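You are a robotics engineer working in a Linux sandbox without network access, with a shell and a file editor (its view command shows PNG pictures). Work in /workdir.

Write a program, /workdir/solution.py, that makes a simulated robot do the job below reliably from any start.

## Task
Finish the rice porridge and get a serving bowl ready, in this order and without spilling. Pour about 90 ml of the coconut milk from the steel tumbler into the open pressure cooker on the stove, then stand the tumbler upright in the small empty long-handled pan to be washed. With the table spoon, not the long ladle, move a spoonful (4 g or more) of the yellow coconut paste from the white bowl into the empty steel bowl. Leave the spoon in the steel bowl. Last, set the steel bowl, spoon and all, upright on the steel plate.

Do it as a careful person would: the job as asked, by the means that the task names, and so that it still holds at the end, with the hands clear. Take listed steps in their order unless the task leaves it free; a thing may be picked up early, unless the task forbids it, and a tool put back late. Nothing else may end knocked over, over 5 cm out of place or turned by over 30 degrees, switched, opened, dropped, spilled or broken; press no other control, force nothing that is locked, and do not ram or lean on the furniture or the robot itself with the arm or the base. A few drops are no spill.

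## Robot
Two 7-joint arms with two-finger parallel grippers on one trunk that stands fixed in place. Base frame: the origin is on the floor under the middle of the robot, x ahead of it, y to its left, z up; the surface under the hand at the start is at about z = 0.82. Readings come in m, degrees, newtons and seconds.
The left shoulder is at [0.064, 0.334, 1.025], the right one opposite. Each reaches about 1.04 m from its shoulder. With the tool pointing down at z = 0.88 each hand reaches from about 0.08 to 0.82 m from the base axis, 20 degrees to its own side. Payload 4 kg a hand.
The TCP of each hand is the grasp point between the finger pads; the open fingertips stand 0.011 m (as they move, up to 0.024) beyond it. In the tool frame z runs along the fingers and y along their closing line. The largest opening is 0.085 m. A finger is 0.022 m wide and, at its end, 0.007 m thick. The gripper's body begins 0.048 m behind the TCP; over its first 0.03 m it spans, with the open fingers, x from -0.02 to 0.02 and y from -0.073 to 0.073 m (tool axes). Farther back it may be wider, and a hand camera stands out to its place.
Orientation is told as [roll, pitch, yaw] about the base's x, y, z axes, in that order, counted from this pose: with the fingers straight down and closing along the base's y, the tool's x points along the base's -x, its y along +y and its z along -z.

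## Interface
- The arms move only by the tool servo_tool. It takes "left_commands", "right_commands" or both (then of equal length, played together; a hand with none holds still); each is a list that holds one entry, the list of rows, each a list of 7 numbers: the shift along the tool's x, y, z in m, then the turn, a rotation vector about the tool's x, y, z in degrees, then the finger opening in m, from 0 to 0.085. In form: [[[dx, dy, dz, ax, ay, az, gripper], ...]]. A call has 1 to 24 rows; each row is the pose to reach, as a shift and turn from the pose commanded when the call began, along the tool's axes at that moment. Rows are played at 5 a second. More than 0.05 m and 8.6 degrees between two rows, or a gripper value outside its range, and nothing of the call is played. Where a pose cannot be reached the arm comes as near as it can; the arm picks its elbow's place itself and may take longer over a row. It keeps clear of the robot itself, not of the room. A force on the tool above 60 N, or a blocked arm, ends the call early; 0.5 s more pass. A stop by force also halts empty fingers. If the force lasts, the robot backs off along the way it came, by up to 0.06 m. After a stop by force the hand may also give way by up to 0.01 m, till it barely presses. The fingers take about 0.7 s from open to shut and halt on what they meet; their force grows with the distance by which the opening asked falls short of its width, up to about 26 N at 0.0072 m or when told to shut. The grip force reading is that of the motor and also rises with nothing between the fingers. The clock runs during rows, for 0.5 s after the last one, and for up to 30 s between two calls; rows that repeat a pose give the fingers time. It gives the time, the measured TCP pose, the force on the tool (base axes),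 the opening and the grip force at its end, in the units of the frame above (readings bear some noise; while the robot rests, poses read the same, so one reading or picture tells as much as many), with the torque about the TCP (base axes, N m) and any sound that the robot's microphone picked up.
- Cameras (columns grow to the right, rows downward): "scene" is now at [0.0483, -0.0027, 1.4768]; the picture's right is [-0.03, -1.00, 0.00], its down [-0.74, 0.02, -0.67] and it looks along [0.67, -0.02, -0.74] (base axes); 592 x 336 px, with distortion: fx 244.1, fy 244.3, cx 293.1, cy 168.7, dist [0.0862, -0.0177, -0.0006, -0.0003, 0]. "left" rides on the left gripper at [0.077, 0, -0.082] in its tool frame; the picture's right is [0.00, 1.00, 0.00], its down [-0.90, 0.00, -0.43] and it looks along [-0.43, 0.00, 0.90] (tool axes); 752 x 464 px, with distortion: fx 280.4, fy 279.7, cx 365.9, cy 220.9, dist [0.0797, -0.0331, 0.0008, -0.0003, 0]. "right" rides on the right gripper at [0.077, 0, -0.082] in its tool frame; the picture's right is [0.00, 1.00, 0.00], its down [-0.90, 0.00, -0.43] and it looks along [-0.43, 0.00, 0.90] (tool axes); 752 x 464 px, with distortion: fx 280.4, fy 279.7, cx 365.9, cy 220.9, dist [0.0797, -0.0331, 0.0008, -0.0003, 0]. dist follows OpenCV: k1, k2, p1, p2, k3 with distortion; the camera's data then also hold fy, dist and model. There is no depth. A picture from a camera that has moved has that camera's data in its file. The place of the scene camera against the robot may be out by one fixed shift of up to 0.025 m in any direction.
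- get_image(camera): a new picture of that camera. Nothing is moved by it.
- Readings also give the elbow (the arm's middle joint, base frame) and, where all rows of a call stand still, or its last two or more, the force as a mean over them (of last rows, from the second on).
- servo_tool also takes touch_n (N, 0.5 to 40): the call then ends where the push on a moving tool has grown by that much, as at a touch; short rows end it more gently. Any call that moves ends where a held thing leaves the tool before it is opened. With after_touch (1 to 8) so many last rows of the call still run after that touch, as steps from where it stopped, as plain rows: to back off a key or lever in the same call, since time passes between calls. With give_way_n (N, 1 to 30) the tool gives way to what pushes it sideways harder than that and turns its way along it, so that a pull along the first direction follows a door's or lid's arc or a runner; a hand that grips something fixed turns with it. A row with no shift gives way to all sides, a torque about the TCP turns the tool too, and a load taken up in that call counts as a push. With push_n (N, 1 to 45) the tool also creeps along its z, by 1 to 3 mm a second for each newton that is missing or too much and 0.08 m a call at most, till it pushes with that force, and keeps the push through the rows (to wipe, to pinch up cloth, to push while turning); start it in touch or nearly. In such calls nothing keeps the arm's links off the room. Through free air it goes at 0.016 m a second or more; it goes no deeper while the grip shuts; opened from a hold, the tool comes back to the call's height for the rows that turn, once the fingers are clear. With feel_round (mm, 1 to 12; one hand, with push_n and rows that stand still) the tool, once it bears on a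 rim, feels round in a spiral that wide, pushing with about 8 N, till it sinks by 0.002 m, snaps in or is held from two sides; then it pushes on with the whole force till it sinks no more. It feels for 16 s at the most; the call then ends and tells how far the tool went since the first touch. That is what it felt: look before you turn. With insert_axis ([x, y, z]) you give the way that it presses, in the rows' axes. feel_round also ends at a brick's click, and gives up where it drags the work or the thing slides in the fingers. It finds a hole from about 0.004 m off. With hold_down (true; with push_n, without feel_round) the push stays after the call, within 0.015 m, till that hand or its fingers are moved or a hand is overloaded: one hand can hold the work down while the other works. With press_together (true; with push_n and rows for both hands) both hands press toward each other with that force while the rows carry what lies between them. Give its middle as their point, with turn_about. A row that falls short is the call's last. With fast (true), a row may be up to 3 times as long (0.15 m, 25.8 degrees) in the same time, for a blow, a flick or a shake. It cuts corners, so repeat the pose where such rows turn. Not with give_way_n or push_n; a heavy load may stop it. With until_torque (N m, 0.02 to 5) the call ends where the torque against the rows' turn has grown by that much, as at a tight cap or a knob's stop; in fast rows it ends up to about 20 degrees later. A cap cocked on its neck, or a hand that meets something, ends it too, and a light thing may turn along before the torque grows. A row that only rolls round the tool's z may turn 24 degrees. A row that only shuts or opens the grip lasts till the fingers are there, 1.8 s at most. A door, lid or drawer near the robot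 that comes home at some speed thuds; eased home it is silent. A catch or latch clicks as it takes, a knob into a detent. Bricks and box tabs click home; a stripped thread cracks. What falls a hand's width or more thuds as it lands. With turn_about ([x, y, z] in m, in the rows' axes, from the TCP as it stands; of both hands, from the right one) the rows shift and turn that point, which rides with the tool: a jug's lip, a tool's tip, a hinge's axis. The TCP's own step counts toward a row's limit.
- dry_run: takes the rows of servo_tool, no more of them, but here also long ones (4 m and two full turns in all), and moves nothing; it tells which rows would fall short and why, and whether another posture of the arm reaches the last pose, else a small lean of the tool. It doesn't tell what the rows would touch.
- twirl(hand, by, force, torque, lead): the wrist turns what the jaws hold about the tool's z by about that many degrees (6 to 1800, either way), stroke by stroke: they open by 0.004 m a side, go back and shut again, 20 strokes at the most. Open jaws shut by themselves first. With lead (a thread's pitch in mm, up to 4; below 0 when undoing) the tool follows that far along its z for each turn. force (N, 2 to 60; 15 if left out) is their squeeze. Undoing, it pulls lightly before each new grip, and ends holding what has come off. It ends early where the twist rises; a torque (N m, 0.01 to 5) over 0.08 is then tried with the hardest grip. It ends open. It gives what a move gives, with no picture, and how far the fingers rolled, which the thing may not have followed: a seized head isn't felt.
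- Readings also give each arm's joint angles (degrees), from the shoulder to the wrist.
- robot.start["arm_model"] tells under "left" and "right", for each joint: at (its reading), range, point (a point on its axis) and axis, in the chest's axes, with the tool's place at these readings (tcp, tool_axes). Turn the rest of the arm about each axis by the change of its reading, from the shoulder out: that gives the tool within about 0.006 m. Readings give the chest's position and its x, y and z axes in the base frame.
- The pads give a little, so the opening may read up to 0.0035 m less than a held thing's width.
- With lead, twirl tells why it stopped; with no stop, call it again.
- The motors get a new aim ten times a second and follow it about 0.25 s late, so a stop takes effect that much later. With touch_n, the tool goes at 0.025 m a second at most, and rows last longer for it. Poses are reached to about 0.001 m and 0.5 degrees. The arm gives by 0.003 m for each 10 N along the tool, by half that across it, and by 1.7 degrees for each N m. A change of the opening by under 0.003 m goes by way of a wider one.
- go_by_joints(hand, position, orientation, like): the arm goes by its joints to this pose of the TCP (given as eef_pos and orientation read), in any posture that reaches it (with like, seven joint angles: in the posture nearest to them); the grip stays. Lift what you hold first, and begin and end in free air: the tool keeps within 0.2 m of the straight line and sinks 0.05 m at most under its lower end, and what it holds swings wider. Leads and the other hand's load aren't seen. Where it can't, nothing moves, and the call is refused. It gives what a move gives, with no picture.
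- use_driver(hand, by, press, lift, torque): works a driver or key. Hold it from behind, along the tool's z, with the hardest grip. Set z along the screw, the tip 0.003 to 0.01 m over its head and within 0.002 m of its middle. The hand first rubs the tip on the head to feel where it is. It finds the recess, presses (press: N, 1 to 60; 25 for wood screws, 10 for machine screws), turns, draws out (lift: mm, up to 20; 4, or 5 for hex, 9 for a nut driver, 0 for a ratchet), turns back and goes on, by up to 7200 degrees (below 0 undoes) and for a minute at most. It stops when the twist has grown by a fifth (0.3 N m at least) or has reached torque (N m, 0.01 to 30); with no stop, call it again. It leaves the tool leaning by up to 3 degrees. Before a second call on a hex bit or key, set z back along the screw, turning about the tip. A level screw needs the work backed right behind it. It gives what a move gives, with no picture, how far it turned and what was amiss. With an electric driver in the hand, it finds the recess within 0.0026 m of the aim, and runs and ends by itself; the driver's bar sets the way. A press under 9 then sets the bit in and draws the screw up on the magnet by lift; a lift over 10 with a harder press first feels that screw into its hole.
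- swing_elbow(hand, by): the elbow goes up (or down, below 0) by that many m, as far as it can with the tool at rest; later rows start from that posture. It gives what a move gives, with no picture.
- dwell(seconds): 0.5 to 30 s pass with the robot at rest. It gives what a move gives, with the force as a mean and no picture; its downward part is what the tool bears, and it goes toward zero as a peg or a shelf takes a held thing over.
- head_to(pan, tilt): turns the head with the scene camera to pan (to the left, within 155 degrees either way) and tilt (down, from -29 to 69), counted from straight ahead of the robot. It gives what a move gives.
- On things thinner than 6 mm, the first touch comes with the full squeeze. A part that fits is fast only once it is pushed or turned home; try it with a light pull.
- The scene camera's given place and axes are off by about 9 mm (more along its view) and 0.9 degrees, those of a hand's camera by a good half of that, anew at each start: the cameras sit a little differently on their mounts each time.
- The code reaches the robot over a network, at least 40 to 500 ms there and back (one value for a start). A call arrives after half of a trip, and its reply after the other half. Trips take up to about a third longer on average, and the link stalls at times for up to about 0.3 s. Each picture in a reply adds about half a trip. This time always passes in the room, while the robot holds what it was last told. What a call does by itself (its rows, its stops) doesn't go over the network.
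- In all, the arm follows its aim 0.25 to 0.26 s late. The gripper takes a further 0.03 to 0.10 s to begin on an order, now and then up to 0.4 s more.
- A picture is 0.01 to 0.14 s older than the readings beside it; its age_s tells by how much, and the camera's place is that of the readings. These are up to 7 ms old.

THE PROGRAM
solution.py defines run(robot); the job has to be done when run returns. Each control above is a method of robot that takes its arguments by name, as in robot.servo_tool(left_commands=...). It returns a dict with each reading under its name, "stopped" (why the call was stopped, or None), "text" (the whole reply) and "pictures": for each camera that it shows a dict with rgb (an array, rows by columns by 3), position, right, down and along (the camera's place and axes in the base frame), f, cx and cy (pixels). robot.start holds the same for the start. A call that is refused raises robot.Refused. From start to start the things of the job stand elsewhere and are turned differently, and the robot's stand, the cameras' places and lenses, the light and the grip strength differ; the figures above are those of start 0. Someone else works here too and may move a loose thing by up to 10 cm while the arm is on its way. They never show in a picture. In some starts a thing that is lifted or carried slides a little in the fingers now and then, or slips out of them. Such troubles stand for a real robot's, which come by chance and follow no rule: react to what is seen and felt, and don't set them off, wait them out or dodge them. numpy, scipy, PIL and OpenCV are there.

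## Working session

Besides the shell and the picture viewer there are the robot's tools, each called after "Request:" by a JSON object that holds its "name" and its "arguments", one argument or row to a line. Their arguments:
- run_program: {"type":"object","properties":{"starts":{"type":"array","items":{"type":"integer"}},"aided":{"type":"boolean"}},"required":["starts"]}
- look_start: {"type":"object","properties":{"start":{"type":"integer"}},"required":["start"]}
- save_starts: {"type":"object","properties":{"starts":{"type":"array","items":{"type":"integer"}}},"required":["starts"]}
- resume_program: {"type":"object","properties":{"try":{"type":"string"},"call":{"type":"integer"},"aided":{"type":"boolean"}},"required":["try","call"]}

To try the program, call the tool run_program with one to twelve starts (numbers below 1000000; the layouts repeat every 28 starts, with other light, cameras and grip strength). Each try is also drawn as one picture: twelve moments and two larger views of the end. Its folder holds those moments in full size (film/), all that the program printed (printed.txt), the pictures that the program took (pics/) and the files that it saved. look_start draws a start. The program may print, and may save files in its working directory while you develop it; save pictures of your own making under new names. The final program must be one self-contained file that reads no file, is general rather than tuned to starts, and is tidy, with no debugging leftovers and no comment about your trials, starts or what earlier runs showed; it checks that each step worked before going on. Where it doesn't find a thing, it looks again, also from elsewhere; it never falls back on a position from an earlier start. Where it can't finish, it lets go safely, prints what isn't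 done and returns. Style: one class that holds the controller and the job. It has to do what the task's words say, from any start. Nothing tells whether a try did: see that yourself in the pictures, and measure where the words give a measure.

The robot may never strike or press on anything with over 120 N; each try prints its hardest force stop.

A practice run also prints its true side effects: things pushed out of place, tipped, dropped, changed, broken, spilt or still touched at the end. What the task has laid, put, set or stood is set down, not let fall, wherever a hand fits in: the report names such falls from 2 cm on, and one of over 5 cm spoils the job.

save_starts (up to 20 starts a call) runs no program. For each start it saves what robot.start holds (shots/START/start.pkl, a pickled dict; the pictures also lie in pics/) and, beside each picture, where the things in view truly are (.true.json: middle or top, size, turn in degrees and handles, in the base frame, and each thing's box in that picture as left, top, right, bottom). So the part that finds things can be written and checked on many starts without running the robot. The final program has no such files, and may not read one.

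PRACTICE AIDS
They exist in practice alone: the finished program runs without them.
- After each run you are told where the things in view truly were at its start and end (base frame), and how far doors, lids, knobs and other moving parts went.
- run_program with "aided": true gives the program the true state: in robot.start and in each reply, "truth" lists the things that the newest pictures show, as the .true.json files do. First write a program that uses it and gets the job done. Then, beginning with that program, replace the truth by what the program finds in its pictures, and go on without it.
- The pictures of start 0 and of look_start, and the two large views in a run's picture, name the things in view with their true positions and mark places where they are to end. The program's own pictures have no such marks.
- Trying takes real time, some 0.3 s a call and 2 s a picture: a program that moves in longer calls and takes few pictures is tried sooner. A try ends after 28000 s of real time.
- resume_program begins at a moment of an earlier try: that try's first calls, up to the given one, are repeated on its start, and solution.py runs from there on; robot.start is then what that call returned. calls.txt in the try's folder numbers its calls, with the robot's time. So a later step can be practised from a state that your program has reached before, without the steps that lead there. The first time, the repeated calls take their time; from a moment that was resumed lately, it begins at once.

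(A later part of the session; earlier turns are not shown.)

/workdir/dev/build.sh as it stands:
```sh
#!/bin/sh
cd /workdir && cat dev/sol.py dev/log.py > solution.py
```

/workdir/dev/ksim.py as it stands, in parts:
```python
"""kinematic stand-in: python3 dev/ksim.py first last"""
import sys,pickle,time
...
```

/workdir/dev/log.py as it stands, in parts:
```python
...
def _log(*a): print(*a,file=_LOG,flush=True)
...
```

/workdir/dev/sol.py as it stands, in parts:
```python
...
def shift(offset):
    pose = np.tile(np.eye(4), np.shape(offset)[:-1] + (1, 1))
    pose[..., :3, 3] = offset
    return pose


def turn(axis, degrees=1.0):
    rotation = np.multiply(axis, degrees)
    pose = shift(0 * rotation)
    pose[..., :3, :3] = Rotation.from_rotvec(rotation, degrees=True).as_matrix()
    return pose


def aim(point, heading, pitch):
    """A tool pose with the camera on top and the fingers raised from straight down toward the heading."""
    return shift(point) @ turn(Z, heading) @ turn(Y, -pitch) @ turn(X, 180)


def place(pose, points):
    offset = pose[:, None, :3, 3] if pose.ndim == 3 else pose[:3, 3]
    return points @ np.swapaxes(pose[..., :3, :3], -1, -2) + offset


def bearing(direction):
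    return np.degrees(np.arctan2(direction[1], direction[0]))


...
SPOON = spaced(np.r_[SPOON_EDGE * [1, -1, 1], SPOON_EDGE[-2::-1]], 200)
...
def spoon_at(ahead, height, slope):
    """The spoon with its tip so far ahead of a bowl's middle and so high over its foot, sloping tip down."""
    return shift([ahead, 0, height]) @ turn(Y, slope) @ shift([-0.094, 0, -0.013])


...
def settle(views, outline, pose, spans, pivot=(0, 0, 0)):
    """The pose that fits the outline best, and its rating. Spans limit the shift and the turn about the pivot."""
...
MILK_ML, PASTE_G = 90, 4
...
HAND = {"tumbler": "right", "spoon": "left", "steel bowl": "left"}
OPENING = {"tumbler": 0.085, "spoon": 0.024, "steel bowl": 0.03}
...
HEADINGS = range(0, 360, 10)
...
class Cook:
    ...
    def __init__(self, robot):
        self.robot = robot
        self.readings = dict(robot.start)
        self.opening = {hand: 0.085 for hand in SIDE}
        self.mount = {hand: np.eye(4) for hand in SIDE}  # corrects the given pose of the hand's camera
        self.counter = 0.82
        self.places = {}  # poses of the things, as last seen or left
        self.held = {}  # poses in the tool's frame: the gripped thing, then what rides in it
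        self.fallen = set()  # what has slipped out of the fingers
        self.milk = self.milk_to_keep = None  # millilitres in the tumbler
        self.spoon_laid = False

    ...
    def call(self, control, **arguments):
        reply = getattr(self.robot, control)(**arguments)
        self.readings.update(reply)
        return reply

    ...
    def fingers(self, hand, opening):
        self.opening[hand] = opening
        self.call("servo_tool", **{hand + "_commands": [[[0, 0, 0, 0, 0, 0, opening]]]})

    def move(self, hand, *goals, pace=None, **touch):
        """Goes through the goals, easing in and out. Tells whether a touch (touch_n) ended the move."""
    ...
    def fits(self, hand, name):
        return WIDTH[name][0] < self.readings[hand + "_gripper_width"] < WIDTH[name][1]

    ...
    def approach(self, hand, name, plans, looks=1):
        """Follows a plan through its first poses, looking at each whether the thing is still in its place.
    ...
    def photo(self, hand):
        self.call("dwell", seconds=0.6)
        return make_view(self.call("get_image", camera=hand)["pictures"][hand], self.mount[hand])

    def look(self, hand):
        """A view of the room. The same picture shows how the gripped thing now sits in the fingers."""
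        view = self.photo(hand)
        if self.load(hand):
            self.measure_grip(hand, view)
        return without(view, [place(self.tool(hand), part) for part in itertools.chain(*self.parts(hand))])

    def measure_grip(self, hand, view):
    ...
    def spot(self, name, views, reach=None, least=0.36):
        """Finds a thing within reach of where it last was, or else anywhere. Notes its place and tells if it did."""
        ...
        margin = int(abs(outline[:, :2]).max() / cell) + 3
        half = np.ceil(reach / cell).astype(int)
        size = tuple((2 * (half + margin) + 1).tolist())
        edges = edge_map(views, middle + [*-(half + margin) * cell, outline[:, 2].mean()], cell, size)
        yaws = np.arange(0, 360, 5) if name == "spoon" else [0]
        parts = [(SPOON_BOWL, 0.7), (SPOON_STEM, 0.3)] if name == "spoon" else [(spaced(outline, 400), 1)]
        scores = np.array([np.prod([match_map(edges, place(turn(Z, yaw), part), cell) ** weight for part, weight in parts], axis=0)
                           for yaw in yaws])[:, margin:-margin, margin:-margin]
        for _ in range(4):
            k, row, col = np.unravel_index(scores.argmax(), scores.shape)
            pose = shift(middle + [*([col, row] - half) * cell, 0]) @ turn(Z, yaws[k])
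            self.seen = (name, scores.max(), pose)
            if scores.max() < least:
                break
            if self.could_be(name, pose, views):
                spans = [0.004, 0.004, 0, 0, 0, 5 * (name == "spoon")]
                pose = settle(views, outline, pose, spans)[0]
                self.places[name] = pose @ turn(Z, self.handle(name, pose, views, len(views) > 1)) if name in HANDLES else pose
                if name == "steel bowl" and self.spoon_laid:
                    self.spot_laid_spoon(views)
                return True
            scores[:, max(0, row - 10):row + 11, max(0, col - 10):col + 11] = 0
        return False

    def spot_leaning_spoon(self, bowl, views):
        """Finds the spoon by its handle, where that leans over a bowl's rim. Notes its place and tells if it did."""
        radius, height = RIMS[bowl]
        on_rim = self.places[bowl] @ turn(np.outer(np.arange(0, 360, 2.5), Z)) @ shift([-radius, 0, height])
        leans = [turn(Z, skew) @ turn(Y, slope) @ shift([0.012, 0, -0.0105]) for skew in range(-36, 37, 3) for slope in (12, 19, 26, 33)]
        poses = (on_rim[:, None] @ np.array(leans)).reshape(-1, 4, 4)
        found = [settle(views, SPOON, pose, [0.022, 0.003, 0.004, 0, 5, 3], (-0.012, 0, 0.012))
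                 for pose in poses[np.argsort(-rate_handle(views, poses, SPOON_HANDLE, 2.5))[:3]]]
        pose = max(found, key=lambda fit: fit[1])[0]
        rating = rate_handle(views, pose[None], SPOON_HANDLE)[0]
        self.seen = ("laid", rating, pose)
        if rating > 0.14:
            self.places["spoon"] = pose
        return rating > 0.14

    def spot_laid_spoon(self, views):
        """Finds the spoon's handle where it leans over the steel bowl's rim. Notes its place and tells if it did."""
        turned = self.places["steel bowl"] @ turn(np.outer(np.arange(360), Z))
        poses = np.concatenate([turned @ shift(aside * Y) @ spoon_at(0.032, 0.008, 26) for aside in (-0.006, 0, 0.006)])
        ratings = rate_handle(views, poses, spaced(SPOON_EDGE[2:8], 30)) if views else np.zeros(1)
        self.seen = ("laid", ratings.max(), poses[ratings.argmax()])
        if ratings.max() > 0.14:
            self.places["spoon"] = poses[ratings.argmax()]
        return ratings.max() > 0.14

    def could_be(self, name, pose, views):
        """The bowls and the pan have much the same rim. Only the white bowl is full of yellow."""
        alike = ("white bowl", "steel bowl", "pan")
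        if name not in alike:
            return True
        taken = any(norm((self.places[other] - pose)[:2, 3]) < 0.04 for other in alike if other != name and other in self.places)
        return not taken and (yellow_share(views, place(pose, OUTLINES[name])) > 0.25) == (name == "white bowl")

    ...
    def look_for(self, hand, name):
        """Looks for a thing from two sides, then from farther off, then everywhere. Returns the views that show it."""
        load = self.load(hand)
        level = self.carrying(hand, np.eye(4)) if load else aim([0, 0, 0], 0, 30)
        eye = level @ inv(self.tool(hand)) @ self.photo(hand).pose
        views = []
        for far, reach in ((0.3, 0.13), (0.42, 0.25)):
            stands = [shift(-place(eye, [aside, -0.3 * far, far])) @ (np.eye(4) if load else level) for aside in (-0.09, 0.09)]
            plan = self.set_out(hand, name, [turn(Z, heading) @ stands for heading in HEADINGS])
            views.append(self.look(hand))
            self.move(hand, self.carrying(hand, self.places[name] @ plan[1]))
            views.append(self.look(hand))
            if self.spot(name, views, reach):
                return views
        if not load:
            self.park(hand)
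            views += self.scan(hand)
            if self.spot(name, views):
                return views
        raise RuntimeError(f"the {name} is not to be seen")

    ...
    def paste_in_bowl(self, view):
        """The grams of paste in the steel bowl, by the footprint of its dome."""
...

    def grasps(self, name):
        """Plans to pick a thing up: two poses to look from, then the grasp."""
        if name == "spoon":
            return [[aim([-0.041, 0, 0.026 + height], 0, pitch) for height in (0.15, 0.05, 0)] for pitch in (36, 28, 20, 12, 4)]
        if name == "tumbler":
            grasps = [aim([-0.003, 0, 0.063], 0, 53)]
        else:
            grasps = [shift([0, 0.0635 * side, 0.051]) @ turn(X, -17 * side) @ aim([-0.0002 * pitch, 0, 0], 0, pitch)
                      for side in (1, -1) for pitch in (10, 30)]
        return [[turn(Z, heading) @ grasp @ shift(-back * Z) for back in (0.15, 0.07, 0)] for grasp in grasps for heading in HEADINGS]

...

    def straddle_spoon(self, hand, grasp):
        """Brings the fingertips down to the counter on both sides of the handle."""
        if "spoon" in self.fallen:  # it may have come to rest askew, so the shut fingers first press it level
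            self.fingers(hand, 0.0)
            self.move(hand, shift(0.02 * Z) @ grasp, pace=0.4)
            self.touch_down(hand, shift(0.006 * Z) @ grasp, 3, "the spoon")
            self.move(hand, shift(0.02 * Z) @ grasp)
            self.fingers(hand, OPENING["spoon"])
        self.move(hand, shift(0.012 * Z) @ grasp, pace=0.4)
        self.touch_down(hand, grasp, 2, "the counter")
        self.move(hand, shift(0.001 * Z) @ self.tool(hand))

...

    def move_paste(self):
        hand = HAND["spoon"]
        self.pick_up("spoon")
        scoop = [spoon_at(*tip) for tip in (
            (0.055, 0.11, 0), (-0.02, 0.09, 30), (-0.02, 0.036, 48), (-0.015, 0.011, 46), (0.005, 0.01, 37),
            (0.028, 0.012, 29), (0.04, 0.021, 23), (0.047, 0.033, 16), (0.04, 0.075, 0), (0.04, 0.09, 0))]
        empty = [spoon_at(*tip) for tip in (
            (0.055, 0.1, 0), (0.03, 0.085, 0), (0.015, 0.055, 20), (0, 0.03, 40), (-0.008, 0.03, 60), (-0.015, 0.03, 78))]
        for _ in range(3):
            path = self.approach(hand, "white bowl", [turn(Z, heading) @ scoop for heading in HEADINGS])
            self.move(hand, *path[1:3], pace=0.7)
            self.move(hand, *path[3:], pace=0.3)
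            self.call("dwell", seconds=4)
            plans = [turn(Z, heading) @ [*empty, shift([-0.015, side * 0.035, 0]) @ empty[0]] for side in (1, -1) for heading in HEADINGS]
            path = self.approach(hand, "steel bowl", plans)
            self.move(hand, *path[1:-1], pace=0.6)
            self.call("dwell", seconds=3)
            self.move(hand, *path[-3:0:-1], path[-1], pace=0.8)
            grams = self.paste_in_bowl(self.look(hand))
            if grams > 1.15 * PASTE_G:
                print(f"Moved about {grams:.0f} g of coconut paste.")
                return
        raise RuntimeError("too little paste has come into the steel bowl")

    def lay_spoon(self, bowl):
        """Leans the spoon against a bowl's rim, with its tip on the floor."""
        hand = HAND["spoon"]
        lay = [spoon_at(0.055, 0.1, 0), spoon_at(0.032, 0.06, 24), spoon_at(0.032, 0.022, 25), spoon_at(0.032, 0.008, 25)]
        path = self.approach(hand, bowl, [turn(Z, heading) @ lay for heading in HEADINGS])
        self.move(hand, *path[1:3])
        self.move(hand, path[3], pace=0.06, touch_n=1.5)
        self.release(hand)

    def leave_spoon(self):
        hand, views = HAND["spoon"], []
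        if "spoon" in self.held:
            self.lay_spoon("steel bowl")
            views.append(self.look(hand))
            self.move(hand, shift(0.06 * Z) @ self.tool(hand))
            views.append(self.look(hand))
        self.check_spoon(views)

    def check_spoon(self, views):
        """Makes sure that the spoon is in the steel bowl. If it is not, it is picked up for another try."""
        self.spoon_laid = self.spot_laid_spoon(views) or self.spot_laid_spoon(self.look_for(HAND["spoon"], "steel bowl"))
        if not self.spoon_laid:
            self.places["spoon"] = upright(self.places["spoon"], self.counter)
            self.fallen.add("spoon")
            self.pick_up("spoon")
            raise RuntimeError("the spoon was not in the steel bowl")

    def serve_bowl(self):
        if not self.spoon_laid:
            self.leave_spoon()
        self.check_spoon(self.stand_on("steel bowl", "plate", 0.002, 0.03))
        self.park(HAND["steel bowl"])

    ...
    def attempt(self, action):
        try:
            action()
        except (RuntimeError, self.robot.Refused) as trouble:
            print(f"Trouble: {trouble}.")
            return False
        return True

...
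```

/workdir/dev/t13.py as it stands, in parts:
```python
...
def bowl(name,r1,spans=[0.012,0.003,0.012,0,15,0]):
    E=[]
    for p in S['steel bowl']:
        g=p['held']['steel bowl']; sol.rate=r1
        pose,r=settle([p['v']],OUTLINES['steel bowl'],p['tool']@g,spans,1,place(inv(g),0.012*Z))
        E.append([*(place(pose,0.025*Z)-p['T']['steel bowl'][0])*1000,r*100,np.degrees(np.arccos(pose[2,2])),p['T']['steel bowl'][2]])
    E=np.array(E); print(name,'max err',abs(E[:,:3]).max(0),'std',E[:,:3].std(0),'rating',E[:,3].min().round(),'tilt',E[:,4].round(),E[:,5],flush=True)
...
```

View /workdir/out/a.png

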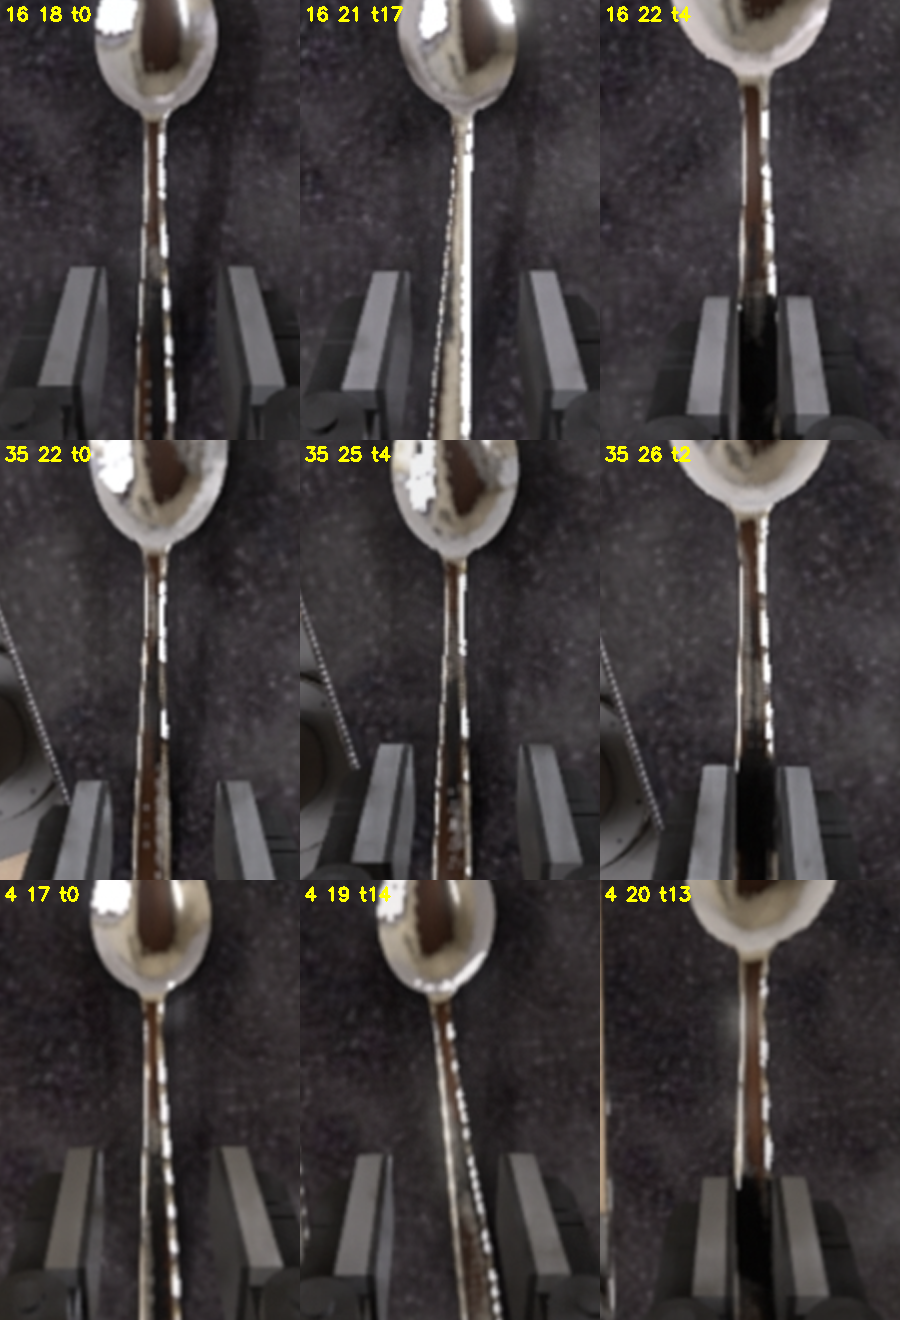

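```bash
cd /workdir && python3 - <<'E'
s=open('dev/sol.py').read()
def rep(a,b,n=1):
    global s
    assert s.count(a)==n,(s.count(a),a)
    s=s.replace(a,b)
def between(a,b,new):
    global s
    i=s.index(a); j=s.index(b,i); s=s[:i]+new+s[j:]
between('    def spot_laid_spoon','    def could_be','''    def found(self, name, views, reach=None):
        """Like spot, but minds that the spoon may lean in a bowl."""
        if not self.spot(name, views, reach):
            return name == "spoon" and any(self.spot_leaning_spoon(bowl, views, 0.3) for bowl in ("white bowl", "steel bowl"))
        if name == "steel bowl" and self.spoon_laid:
            self.spot_leaning_spoon(name, views)
        return True

''')
rep('''                if name == "steel bowl" and self.spoon_laid:
                    self.spot_laid_spoon(views)
''','')
rep('def spot_leaning_spoon(self, bowl, views):','def spot_leaning_spoon(self, bowl, views, least=0.14):')
rep('''        found = [settle(views, SPOON''','''        fits = [settle(views, SPOON''')
rep('''                 for pose in poses[np.argsort''','''                for pose in poses[np.argsort''')
rep('pose = max(found, key','pose = max(fits, key')
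rep('''        if rating > 0.14:
            self.places["spoon"] = pose
        return rating > 0.14
''','''        if rating > least:
            self.places["spoon"] = pose
        return rating > least
''')
rep('''            if self.spot(name, views, reach):
                return views
''','''            if self.found(name, views, reach):
                return views
''')
rep('''            if self.spot(name, views):
                return views
''','''            if self.found(name, views):
                return views
''')
between('    def grasps','    def straddle_spoon','''    def spoon_leans(self):
        return self.places["spoon"][2, 3] > self.counter + 0.015

    def grasps(self, name):
        """Plans to pick a thing up: two poses to look from, then the grasp."""
        if name == "spoon":
            grasp = [-0.046, 0, 0.021] if self.spoon_leans() else [-0.041, 0, 0.026]
            return [[aim(grasp + height * Z, 0, pitch) for height in (0.15, 0.05, 0)] for pitch in (36, 28, 20, 12, 4)]
        if name == "tumbler":
            grasps = [aim([-0.003, 0, 0.063], 0, 53)]
        else:
            grasps = [shift([0, 0.0635 * side, 0.051]) @ turn(X, -17 * side) @ aim([-0.0002 * pitch, 0, 0], 0, pitch)
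                      for side in (1, -1) for pitch in (10, 30)]
        return [[turn(Z, heading) @ grasp @ shift(-back * Z) for back in (0.15, 0.07, 0)] for grasp in grasps for heading in HEADINGS]

    def pick_up(self, name):
        hand = HAND[name]
        if name in self.held:
            return
        self.fingers(hand, OPENING[name])
        if name in self.fallen:
            self.look_for(hand, name)
        leaning = name == "spoon" and self.spoon_leans()
        _, near, grasp = self.approach(hand, name, self.grasps(name), looks=0 if leaning else 2)
        if leaning:
            self.move(hand, near)
        if name == "spoon" and not leaning:
            self.straddle_spoon(hand, grasp)
        elif self.move(hand, grasp, pace=0.15, touch_n=3):
            raise RuntimeError(f"the fingers met something on their way to the {name}")
        self.fingers(hand, 0.0)
        if not self.fits(hand, name):
            self.fallen.add(name)
            raise RuntimeError(f"the fingers have missed the {name}")
        self.fallen.discard(name)
        tool = self.tool(hand)
        grip = inv(tool) @ self.places[name]
        riders = {"spoon": inv(tool) @ self.places["spoon"]} if name == "steel bowl" else {}
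        self.held = {name: grip @ turn(Z, bearing(grip[1, :3]) + 90), **riders}
        self.move(hand, shift(0.04 * Z) @ tool, pace=0.25)
        self.measure_grip(hand, self.photo(hand))

''')
rep('''        self.fallen = set()  # what has slipped out of the fingers
''','''        self.fallen = set()  # what got away from the fingers, and may lie anyhow
''')
between('    def move_paste','    def lay_spoon','''    def move_paste(self):
        hand = HAND["spoon"]
        self.pick_up("spoon")
        scoop = [spoon_at(*tip) for tip in (
            (0.055, 0.11, 0), (-0.02, 0.09, 30), (-0.02, 0.036, 48), (-0.015, 0.011, 46), (0.005, 0.01, 37),
            (0.028, 0.012, 29), (0.04, 0.021, 23), (0.047, 0.033, 16), (0.04, 0.075, 0), (0.04, 0.09, 0))]
        empty = [spoon_at(*tip) for tip in (
            (0.055, 0.1, 0), (0.03, 0.085, 0), (0.015, 0.055, 20), (0, 0.03, 40), (-0.008, 0.03, 60), (-0.015, 0.03, 78))]
        for deeper, enough in ((0, 1.5), (0.002, 1.3), (0.004, 1.15)):
            path = self.approach(hand, "white bowl", [shift(-deeper * Z) @ turn(Z, heading) @ scoop for heading in HEADINGS])
            self.move(hand, *path[1:3], pace=0.7)
            self.move(hand, *path[3:], pace=0.3)
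            self.call("dwell", seconds=4)
            plans = [turn(Z, heading) @ [*empty, shift([-0.015, side * 0.035, 0]) @ empty[0]] for side in (1, -1) for heading in HEADINGS]
            path = self.approach(hand, "steel bowl", plans)
            self.move(hand, *path[1:-1])
            self.call("dwell", seconds=3)
            self.move(hand, *path[-3:0:-1], path[-1], pace=0.8)
            grams = self.paste_in_bowl(self.look(hand))
            if grams > enough * PASTE_G:
                print(f"Moved about {grams:.0f} g of coconut paste.")
                return
        raise RuntimeError("too little paste has come into the steel bowl")

''')
between('    def leave_spoon','    def serve_bowl','''    def leave_spoon(self):
        hand, views = HAND["spoon"], []
        if "spoon" in self.held:
            self.lay_spoon("steel bowl")
            views.append(self.look(hand))
            self.move(hand, shift(0.06 * Z) @ self.tool(hand))
            views.append(self.look(hand))
        self.check_spoon(views)

    def check_spoon(self, views):
        """Makes sure that the spoon is in the steel bowl. If it is not, it is picked up for another try."""
        self.spoon_laid = False
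        if not (views and self.spot_leaning_spoon("steel bowl", views)):
            if not self.spot_leaning_spoon("steel bowl", self.look_for(HAND["spoon"], "steel bowl")):
                self.fallen.add("spoon")
                self.pick_up("spoon")
                raise RuntimeError("the spoon was not in the steel bowl")
        self.spoon_laid = True

''')
rep('''            for _ in range(4):
                if self.attempt(step):''','''            for _ in range(6):
                if self.attempt(step):''')
open('dev/sol.py','w').write(s)
l=open('dev/log.py').read()
i=l.index('    def spot_laid_spoon'); j=l.index('    def could_be')
l=l[:i]+'''    def spot_leaning_spoon(s,bowl,views,least=0.14):
        ok=super().spot_leaning_spoon(bowl,views,least); t=s.T.get('spoon'); P=s.seen[2]
        _log('   laid',bowl,len(views),ok,'%.2f'%s.seen[1],'yaw %.0f'%bearing(P[:3,0]),'' if t is None else 'true %d %d err %s'%(*t[1:],(place(P,0.009*Z)-t[0])*1000)); return ok
'''+l[j:]
open('dev/log.py','w').write(l)
k=open('dev/ksim.py').read().replace('spot_laid_spoon','spot_leaning_spoon'); open('dev/ksim.py','w').write(k)
E
grep -n "def look_for" -A26 dev/sol.py
```

```text
655:    def look_for(self, hand, name):
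656-        """Looks for a thing from two sides, then from farther off, then everywhere. Returns the views that show it."""
657-        load = self.load(hand)
658-        level = self.carrying(hand, np.eye(4)) if load else aim([0, 0, 0], 0, 30)
659-        eye = level @ inv(self.tool(hand)) @ self.photo(hand).pose
660-        views = []
661-        for far, reach in ((0.3, 0.13), (0.42, 0.25)):
662-            stands = [shift(-place(eye, [aside, -0.3 * far, far])) @ (np.eye(4) if load else level) for aside in (-0.09, 0.09)]
663-            plan = self.set_out(hand, name, [turn(Z, heading) @ stands for heading in HEADINGS])
664-            views.append(self.look(hand))
665-            self.move(hand, self.carrying(hand, self.places[name] @ plan[1]))
666-            views.append(self.look(hand))
667-            if self.found(name, views, reach):
668-                return views
669-        if not load:
670-            self.park(hand)
671-            views += self.scan(hand)
672-            if self.found(name, views):
673-                return views
674-        raise RuntimeError(f"the {name} is not to be seen")
675-
676-    def calibrate(self, views):
677-        """Fits the cameras' mounts and the counter's height, so that all views agree on the counter's grain."""
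678-        def gaps(fix):
679-            for hand, part in zip(SIDE, (fix[:6], fix[6:12])):
680-                self.mount[hand] = shift(0.005 * part[:3]) @ turn(part[3:], 0.5)
681-                for view in views[hand]:
```

```bash
cd /workdir; ls; ls dev; wc -l dev/sol.py; sed -n 1,330p dev/sol.py
```

```text
dev
out
pics
runs
shots
solution.py
start0
ba.py
base.py
br.py
build.sh
cam.py
core.py
dat.py
drop.py
e1.py
e2.py
e3.py
e4.py
e5.py
e6.py
e7.py
e8.py
e9.py
kin.py
kk.sh
ksim.py
log.py
meas.py
mont.py
mp.py
off.py
plan_test.py
pv.py
sol.py
sol_v1.py
sol_v2.py
sv.py
t1.py
t10.py
t11.py
t12.py
t13.py
t14.py
t15.py
t16.py
t17.py
t18.py
t19.py
t2.py
t20.py
t3.py
t4.py
t5.py
t6.py
t7.py
t8.py
t9.py
vis.py
969 dev/sol.py
"""Pours coconut milk into the cooker, then gets a serving bowl with coconut paste ready.

Lengths are in metres, angles in degrees. A pose is a 4 x 4 matrix. The pose of a thing has its
origin under the thing's middle, on the level that it stands on, and its z pointing up.
"""
import heapq
import itertools
from types import SimpleNamespace

import cv2
import numpy as np
from numpy.linalg import inv, norm
from scipy.optimize import brentq, least_squares
from scipy.spatial.transform import Rotation

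X, Y, Z = np.eye(3)


# ---------------------------------------------------------------- geometry

def shift(offset):
    pose = np.tile(np.eye(4), np.shape(offset)[:-1] + (1, 1))
    pose[..., :3, 3] = offset
    return pose


def turn(axis, degrees=1.0):
    rotation = np.multiply(axis, degrees)
    pose = shift(0 * rotation)
    pose[..., :3, :3] = Rotation.from_rotvec(rotation, degrees=True).as_matrix()
    return pose


def aim(point, heading, pitch):
    """A tool pose with the camera on top and the fingers raised from straight down toward the heading."""
    return shift(point) @ turn(Z, heading) @ turn(Y, -pitch) @ turn(X, 180)


def place(pose, points):
    offset = pose[:, None, :3, 3] if pose.ndim == 3 else pose[:3, 3]
    return points @ np.swapaxes(pose[..., :3, :3], -1, -2) + offset


def bearing(direction):
    return np.degrees(np.arctan2(direction[1], direction[0]))


def upright(pose, height):
    return shift([*pose[:2, 3], height]) @ turn(Z, bearing(pose[:3, 0]))


def between(a, b):
    """The shift and the rotation vector that lead from pose a to pose b, in the axes of a."""
    step = inv(a) @ b
    return step[..., :3, 3], Rotation.from_matrix(step[..., :3, :3]).as_rotvec(degrees=True)


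def along(path, pace=1.0):
    """The length of a path in rows, and a function that gives the poses at any fractions of that length."""
    path = np.array(path)
    offsets, rotations = between(path[:-1], path[1:])
    lengths = np.maximum(norm(offsets, axis=1) / 0.045, norm(rotations, axis=1) / 8) + 1e-6
    marks = np.r_[0, np.cumsum(lengths)] / lengths.sum()

    def poses_at(fractions):
        steps = np.interp(fractions, marks, np.arange(len(path)))
        k = np.minimum(steps.astype(int), len(lengths) - 1)
        part = (steps - k)[:, None]
        return path[k] @ shift(offsets[k] * part) @ turn(rotations[k], part)

    return lengths.sum() / pace, poses_at


def ways(start, goal):
    """Ways up, across and down to a goal: at several heights, drawn back or not, turning either way round."""
    lowest = min(start[2, 3], goal[2, 3])
    heights = {max(lowest, height) for height in (0, 0.98, 1.06, 1.14, 1.2)}
    for out, back, height, round_about in itertools.product((0, 0.12), (0, 0.12), heights, (0, 180)):
        ends = [shift(-pull * X) @ pose for pull, pose in ((out, start), (back, goal))]
        tops = [shift(max(0, height - pose[2, 3]) * Z) @ pose for pose in ends]
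        offset, rotation = between(*tops)
        if not round_about or norm(rotation) > 120:
            middle = tops[0] @ shift(offset / 2) @ turn(rotation / 2)
            middle[:3, :3] = (turn(Z, round_about) @ middle)[:3, :3]
            yield [ends[0], tops[0], middle, tops[1], ends[1], goal]


def circle(radius, height=0.0, count=120):
    angle = np.linspace(0, 2 * np.pi, count + 1)
    return np.c_[radius * np.cos(angle), radius * np.sin(angle), 0 * angle + height]


def spaced(corners, count):
    """Evenly spaced points along a line through the corners."""
    corners = np.asarray(corners)
    marks = np.r_[0, np.cumsum(norm(np.diff(corners, axis=0), axis=1))]
    return np.transpose([np.interp(np.linspace(0, marks[-1], count), marks, values) for values in corners.T])


def box(low, high):
    """Points that fill a box, at most 2 cm apart."""
    axes = [np.linspace(a, b, int(np.ceil((b - a) / 0.02)) + 1) for a, b in zip(low, high)]
    return np.array(list(itertools.product(*axes)))


def capsule_distance(points, start, end, radius, low, top):
    """Distance from a body that lies within a radius of a level line, between two heights."""
    line, flat = (end - start)[:2], points[..., :2] - start[:2]
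    part = np.clip(flat @ line / (line @ line + 1e-9), 0, 1)
    aside = norm(flat - part[..., None] * line, axis=-1) - radius
    over = np.maximum(points[..., 2] - top, low - points[..., 2])
    return np.where((aside > 0) & (over > 0), np.hypot(aside, over), np.maximum(aside, over))


# ---------------------------------------------------------------- the robot's shape

SIDE = {"left": 1, "right": -1}
EASY_POSTURE = [-35, 30, 0, 50, 0, 90, 0]  # joint angles that leave every joint room both ways
HAND_BODY = np.vstack([box([-0.058, -0.03, -0.122], [-0.03, 0.03, -0.085]),
                       box([0.02, -0.025, -0.12], [0.1, 0.025, -0.08]),
                       box([0.04, -0.045, -0.19], [0.09, 0.045, -0.15]),
                       *(circle(0.045, -back, 12) for back in np.arange(0.1, 0.34, 0.03))])


def finger_parts(width):
    """Pads, links, knuckles and palm as sets of points in the tool's frame."""
    half, tip = width / 2, 0.024 - 0.013 * (width / 0.085) ** 2
    pad = box([-0.011, half, tip - 0.038], [0.011, half + 0.01, tip])
    link = box([-0.014, half, tip - 0.062], [0.014, half + 0.02, tip - 0.038])
    knuckle = np.vstack([box([-0.02, half, tip - 0.06], [0.02, half + 0.03, tip - 0.055]),
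                         box([-0.02, 0, -0.08], [0.02, 0.06, -0.075])])
    palm = box([-0.02, -0.04, -0.08], [0.02, 0.04, -0.048])
    return [part * [1, side, 1] for part in (pad, link, knuckle) for side in (1, -1)] + [palm]


def follow(arm, angles, paths):
    """How the joints move along paths (in the chest's frame), if they move as little as they can.

    Returns the joint angles and the places of the joints, for each path and each of its poses.
    """
    tool = shift(arm["tcp"])
    tool[:3, :3] = np.transpose(arm["tool_axes"])
    angles, track = np.tile(angles, (len(paths), 1)), []
    for goals in paths.swapaxes(0, 1):
        pose, points, axes = np.eye(4), [], []
        for point, axis, change in zip(np.array(arm["point"]), np.array(arm["axis"]), (angles - arm["at"]).T):
            pose = pose @ shift(point) @ turn(np.outer(change, axis)) @ shift(-point)
            points.append(pose[:, :3, :3] @ point + pose[:, :3, 3])
            axes.append(pose[:, :3, :3] @ axis)
        pose, points, axes = pose @ tool, np.stack(points, axis=1), np.stack(axes, axis=1)
        effect = np.dstack([np.cross(axes, pose[:, None, :3, 3] - points), 0.3 * axes])
        rotation = Rotation.from_matrix(goals[:, :3, :3] @ pose[:, :3, :3].swapaxes(1, 2)).as_rotvec()
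        missing = np.c_[(goals - pose)[:, :3, 3], 0.3 * rotation][..., None]
        angles = angles + np.degrees(effect @ np.linalg.solve(effect.swapaxes(1, 2) @ effect + 2e-4 * np.eye(6), missing))[..., 0]
        track.append((angles, points))
    return [np.stack(part, axis=1) for part in zip(*track)]


# ---------------------------------------------------------------- the things' shapes

RIMS = {  # radius of the rim and its height
    "white bowl": (0.066, 0.058), "steel bowl": (0.066, 0.051), "pan": (0.069, 0.070),
    "plate": (0.104, 0.018), "tumbler": (0.0358, 0.091), "cooker": (0.09, 0.251)}
HANDLES = {  # one edge of the handle, which lies along the thing's x
    "pan": spaced([[0.09, 0.011, 0.07], [0.19, 0.016, 0.09], [0.213, 0.01, 0.094]], 30),
    "cooker": spaced([[0.12, 0.019, 0.235], [0.27, 0.018, 0.235]], 30)}
SPOON_EDGE = np.array([
    [-94, 0, 2], [-92, 4, 2], [-86, 6, 2], [-70, 6, 2.5], [-50, 5, 5], [-20, 4, 11], [0, 3.3, 13.5],
    [25, 3, 17], [34, 5, 14.5], [38, 11.5, 13.5], [45, 16.8, 13], [53, 19.6, 13], [62, 20.3, 12.5],
    [72, 18.7, 12.5], [81, 15.2, 12], [88, 10.8, 12], [93, 5.5, 12], [95, 0, 12]]) / 1000
SPOON = spaced(np.r_[SPOON_EDGE * [1, -1, 1], SPOON_EDGE[-2::-1]], 200)
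SPOON_HANDLE = spaced(SPOON_EDGE[2:6], 24)
SPOON_BOWL = SPOON[SPOON[:, 0] > 0.034]
SPOON_STEM = np.roll(SPOON[:-1], 100, axis=0)[np.roll(SPOON[:-1, 0], 100) <= 0.034]
OUTLINES = {**{name: circle(*rim) for name, rim in RIMS.items()}, "spoon": SPOON}
IN_HAND = {  # the outline from close by, and how far the thing may slide and turn in the fingers
    "tumbler": (np.vstack([circle(0.036, 0.091), circle(0.0336, 0.091)]), [0.012, 0.003, 0.015, 0, 0, 0]),
    "spoon": (SPOON, [0.015, 0.002, 0, 0, 15, 0]),
    "steel bowl": (OUTLINES["steel bowl"], [0.012, 0.003, 0.012, 0, 15, 0])}
BODIES = {  # convex parts of the things that are carried
    "tumbler": [np.vstack([circle(0.027 + 0.1 * height, height, 16) for height in (0, 0.03, 0.06, 0.092)])],
    "steel bowl": [np.vstack([circle(0.04, 0, 16), circle(0.057, 0.02, 24), circle(0.066, 0.051, 24)])],
    "spoon": [SPOON_STEM[::6], np.vstack([SPOON_BOWL[::4], [0.063, 0, 0]])]}
TUMBLER_DEPTH = 0.089


def inner_radius(depth):
    """Of the tumbler, at a depth under its rim."""
    return 0.0337 - 0.083 * depth


def millilitres(depth=0.0, tilt=0.0):
    """What the tumbler holds up to a depth under its rim or, when it is tilted, up to its lip."""
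    depths, thickness = np.linspace(depth, TUMBLER_DEPTH, 300, retstep=True)
    radius = inner_radius(depths)
    dry = np.clip((inner_radius(0) - depths / np.tan(np.radians(tilt))) / radius, -1, 1) if tilt else -1
    return 1e6 * thickness * np.sum(radius**2 * (np.arccos(dry) - dry * np.sqrt(1 - dry**2)))


def tilt_holding(volume):
    """The tilt at which so many millilitres stand level with the tumbler's lip."""
    return brentq(lambda tilt: millilitres(tilt=tilt) - np.clip(volume, 15, 240), 1, 89)


def spoon_at(ahead, height, slope):
    """The spoon with its tip so far ahead of a bowl's middle and so high over its foot, sloping tip down."""
    return shift([ahead, 0, height]) @ turn(Y, slope) @ shift([-0.094, 0, -0.013])


# ---------------------------------------------------------------- pictures

def pixels(view, points):
    local = place(inv(view.pose), points)
    return local[..., :2] / np.maximum(local[..., 2:], 1e-3) * np.diag(view.lens)[:2] + view.lens[:2, 2]


def on_level(view, spots, height):
    """Where the lines of sight through these pixels meet a level plane."""
    rays = np.c_[spots, np.ones(len(spots))] @ (view.pose[:3, :3] @ inv(view.lens)).T
    return view.pose[:3, 3] + rays * ((height - view.pose[2, 3]) / rays[:, 2:])


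def make_view(picture, mount):
    """The picture without its distortion. Its mask `free` is 1 where it shows the room."""
    lens = np.array([[picture["f"], 0, picture["cx"]], [0, picture["fy"], picture["cy"]], [0, 0, 1]])
    height, width = picture["rgb"].shape[:2]
    table = cv2.initUndistortRectifyMap(lens, np.array(picture["dist"], float), None, lens, (width, height), cv2.CV_32FC1)
    rgb = cv2.remap(picture["rgb"].astype(np.float32), *table, cv2.INTER_CUBIC, borderMode=cv2.BORDER_REPLICATE).clip(0, 255)
    given = shift(picture["position"])
    given[:3, :3] = Rotation.from_matrix(np.transpose([picture[axis] for axis in ("right", "down", "along")])).as_matrix()
    yellow = (rgb[..., :2].min(axis=2) - rgb[..., 2]) / (rgb.max(axis=2) + 20)
    free = cv2.erode(cv2.remap(np.ones((height, width), np.uint8), *table, cv2.INTER_NEAREST), np.ones((5, 5)))
    return SimpleNamespace(shade=np.log(rgb + 20), yellow=yellow, free=free, lens=lens, given=given, pose=given @ mount)


def without(view, parts):
    """The view with these convex bodies masked out."""
    hidden = np.zeros_like(view.free)
    for part in parts:
        cv2.fillConvexPoly(hidden, cv2.convexHull(pixels(view, part).astype(np.int32)), 1)
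    return SimpleNamespace(**{**vars(view), "free": view.free & (1 - cv2.dilate(hidden, np.ones((15, 15))))})


def from_above(view, image, corner, cell, size):
    """The image laid on the level plane through the corner: columns go along x, rows along y."""
    plane = np.r_[np.c_[X * cell, Y * cell, corner], [Z]]
    warp = view.lens @ (inv(view.pose) @ plane)[:3]
    laid = cv2.warpPerspective(image, warp, size, flags=cv2.INTER_LINEAR | cv2.WARP_INVERSE_MAP)
    ahead = warp[2, 0] * np.arange(size[0]) + (warp[2, 1] * np.arange(size[1]) + warp[2, 2])[:, None] > 0
    return laid * ahead


def grain_matches(views, counter):
    """For each two views, the pixels at which both show the same patches of the counter."""
    corner, cell, size, half, reach = np.array([0.2, -0.85, counter]), 0.0015, (430, 1130), 16, 16
    wide = half + reach
    maps = []
    for view in views:
        shade = from_above(view, view.shade.mean(axis=2), corner, cell, size)
        grain = np.tanh((cv2.GaussianBlur(shade, (0, 0), 1) - cv2.GaussianBlur(shade, (0, 0), 5)) / 0.08)
        maps.append((view, grain, cv2.erode(from_above(view, view.free, corner, cell, size), np.ones((2 * half + 1,) * 2))))
    pairs = []
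    for (a, grain_a, free_a), (b, grain_b, free_b) in itertools.combinations(maps, 2):
        found = []
        for col, row in itertools.product(*(range(wide, length - wide, 24) for length in size)):
            if free_a[row, col] and free_b[row, col]:
                fit = cv2.matchTemplate(grain_b[row - wide:row + wide + 1, col - wide:col + wide + 1],
                                        grain_a[row - half:row + half + 1, col - half:col + half + 1], cv2.TM_CCOEFF_NORMED)
                _, best, _, (x, y) = cv2.minMaxLoc(fit[1:-1, 1:-1])
                before, after = np.array([fit[y + 1, x], fit[y, x + 1]]), np.array([fit[y + 1, x + 2], fit[y + 2, x + 1]])
                bend = 2 * best - before - after
                if best > max(0.6, *before, *after) and bend.min() > 0.02:
                    off = np.array([x, y]) + 1 - reach + (after - before) / (2 * bend)
                    found.append([[col, row, 0], [col + off[0], row + off[1], 0]])
        if len(found) > 3:
            points = corner + np.array(found) * cell
            pairs.append((a, b, pixels(a, points[:, 0]), pixels(b, points[:, 1])))
    return pairs


def edge_map(views, corner, cell, size):
    """Summed over the views: the edges on a level plane, by their doubled angle, and how often it is seen."""
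    total = np.zeros((size[1], size[0], 3), np.float32)
    for view in views:
        fine = from_above(view, view.shade.mean(axis=2), corner - (X + Y) * cell / 3, cell / 3, (3 * size[0], 3 * size[1]))
        dy, dx = np.gradient(cv2.GaussianBlur(cv2.resize(fine, size, interpolation=cv2.INTER_AREA), (0, 0), 0.7))
        free = from_above(view, view.free, corner, cell, size)
        weight = free / (dx**2 + dy**2 + 0.06**2)
        total += np.dstack([(dx**2 - dy**2) * weight, 2 * dx * dy * weight, free])
    return total


def match_map(edges, outline, cell):
    """For each cell of an edge map, how much of the outline is found around it, from 0 to 1."""
    half = int(abs(outline[:, :2]).max() / cell) + 3
    angle = np.radians(2 * bearing(np.diff(outline, axis=0).T))
    col, row = np.round((outline[1:] + outline[:-1])[:, :2].T / 2 / cell).astype(int) + half
    kernel = np.zeros((2 * half + 1, 2 * half + 1, 3), np.float32)
    np.add.at(kernel, (row, col), np.c_[-np.cos(angle), -np.sin(angle), 0 * angle + 1] / len(angle))
    kernel = cv2.GaussianBlur(kernel, (0, 0), 0.7)
    a, b, seen = (cv2.filter2D(edges[..., k], -1, kernel[..., k], borderType=cv2.BORDER_CONSTANT) for k in range(3))
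    return np.maximum(a + b, 0) / np.maximum(seen + 0.1, 0.5 + 0.15 * edges[..., 2].max())


def rate(views, outlines, gap=1.0):
    """For each outline, how much more the colour changes across it than along it."""
    edge = seen = 0
    for view in views:
        spots = pixels(view, outlines).astype(np.float32)
        step = np.diff(spots, axis=1)
        middle, forward = spots[:, :-1] + step / 2, gap * step / (norm(step, axis=2, keepdims=True) + 1e-6)
        shade = cv2.GaussianBlur(view.shade, (0, 0), 0.6 * gap)
        changes = []
        for offset in (forward[..., ::-1] * np.float32([1, -1]), forward):
            sides = [cv2.remap(shade, middle + side, None, cv2.INTER_LINEAR) for side in (offset, -offset)]
            change = np.maximum.reduce(cv2.split(cv2.absdiff(*sides)))
            changes.append(change / (change + 0.2))
        free = cv2.remap(view.free, middle, None, cv2.INTER_NEAREST)
        edge += np.mean(free * (changes[0] - changes[1]), axis=1)
        seen += free.mean(axis=1)
    return edge / (seen + 0.1)


def rate_handle(views, poses, edge, gap=1.5):
    """The contrast of a handle at each pose. Both its edge and the mirror image of that have to show."""
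    return np.minimum(*(rate(views, place(poses, edge * [1, side, 1]), gap) for side in (1, -1)))


def settle(views, outline, pose, spans, pivot=(0, 0, 0)):
    """The pose that fits the outline best, and its rating. Spans limit the shift and the turn about the pivot."""
```

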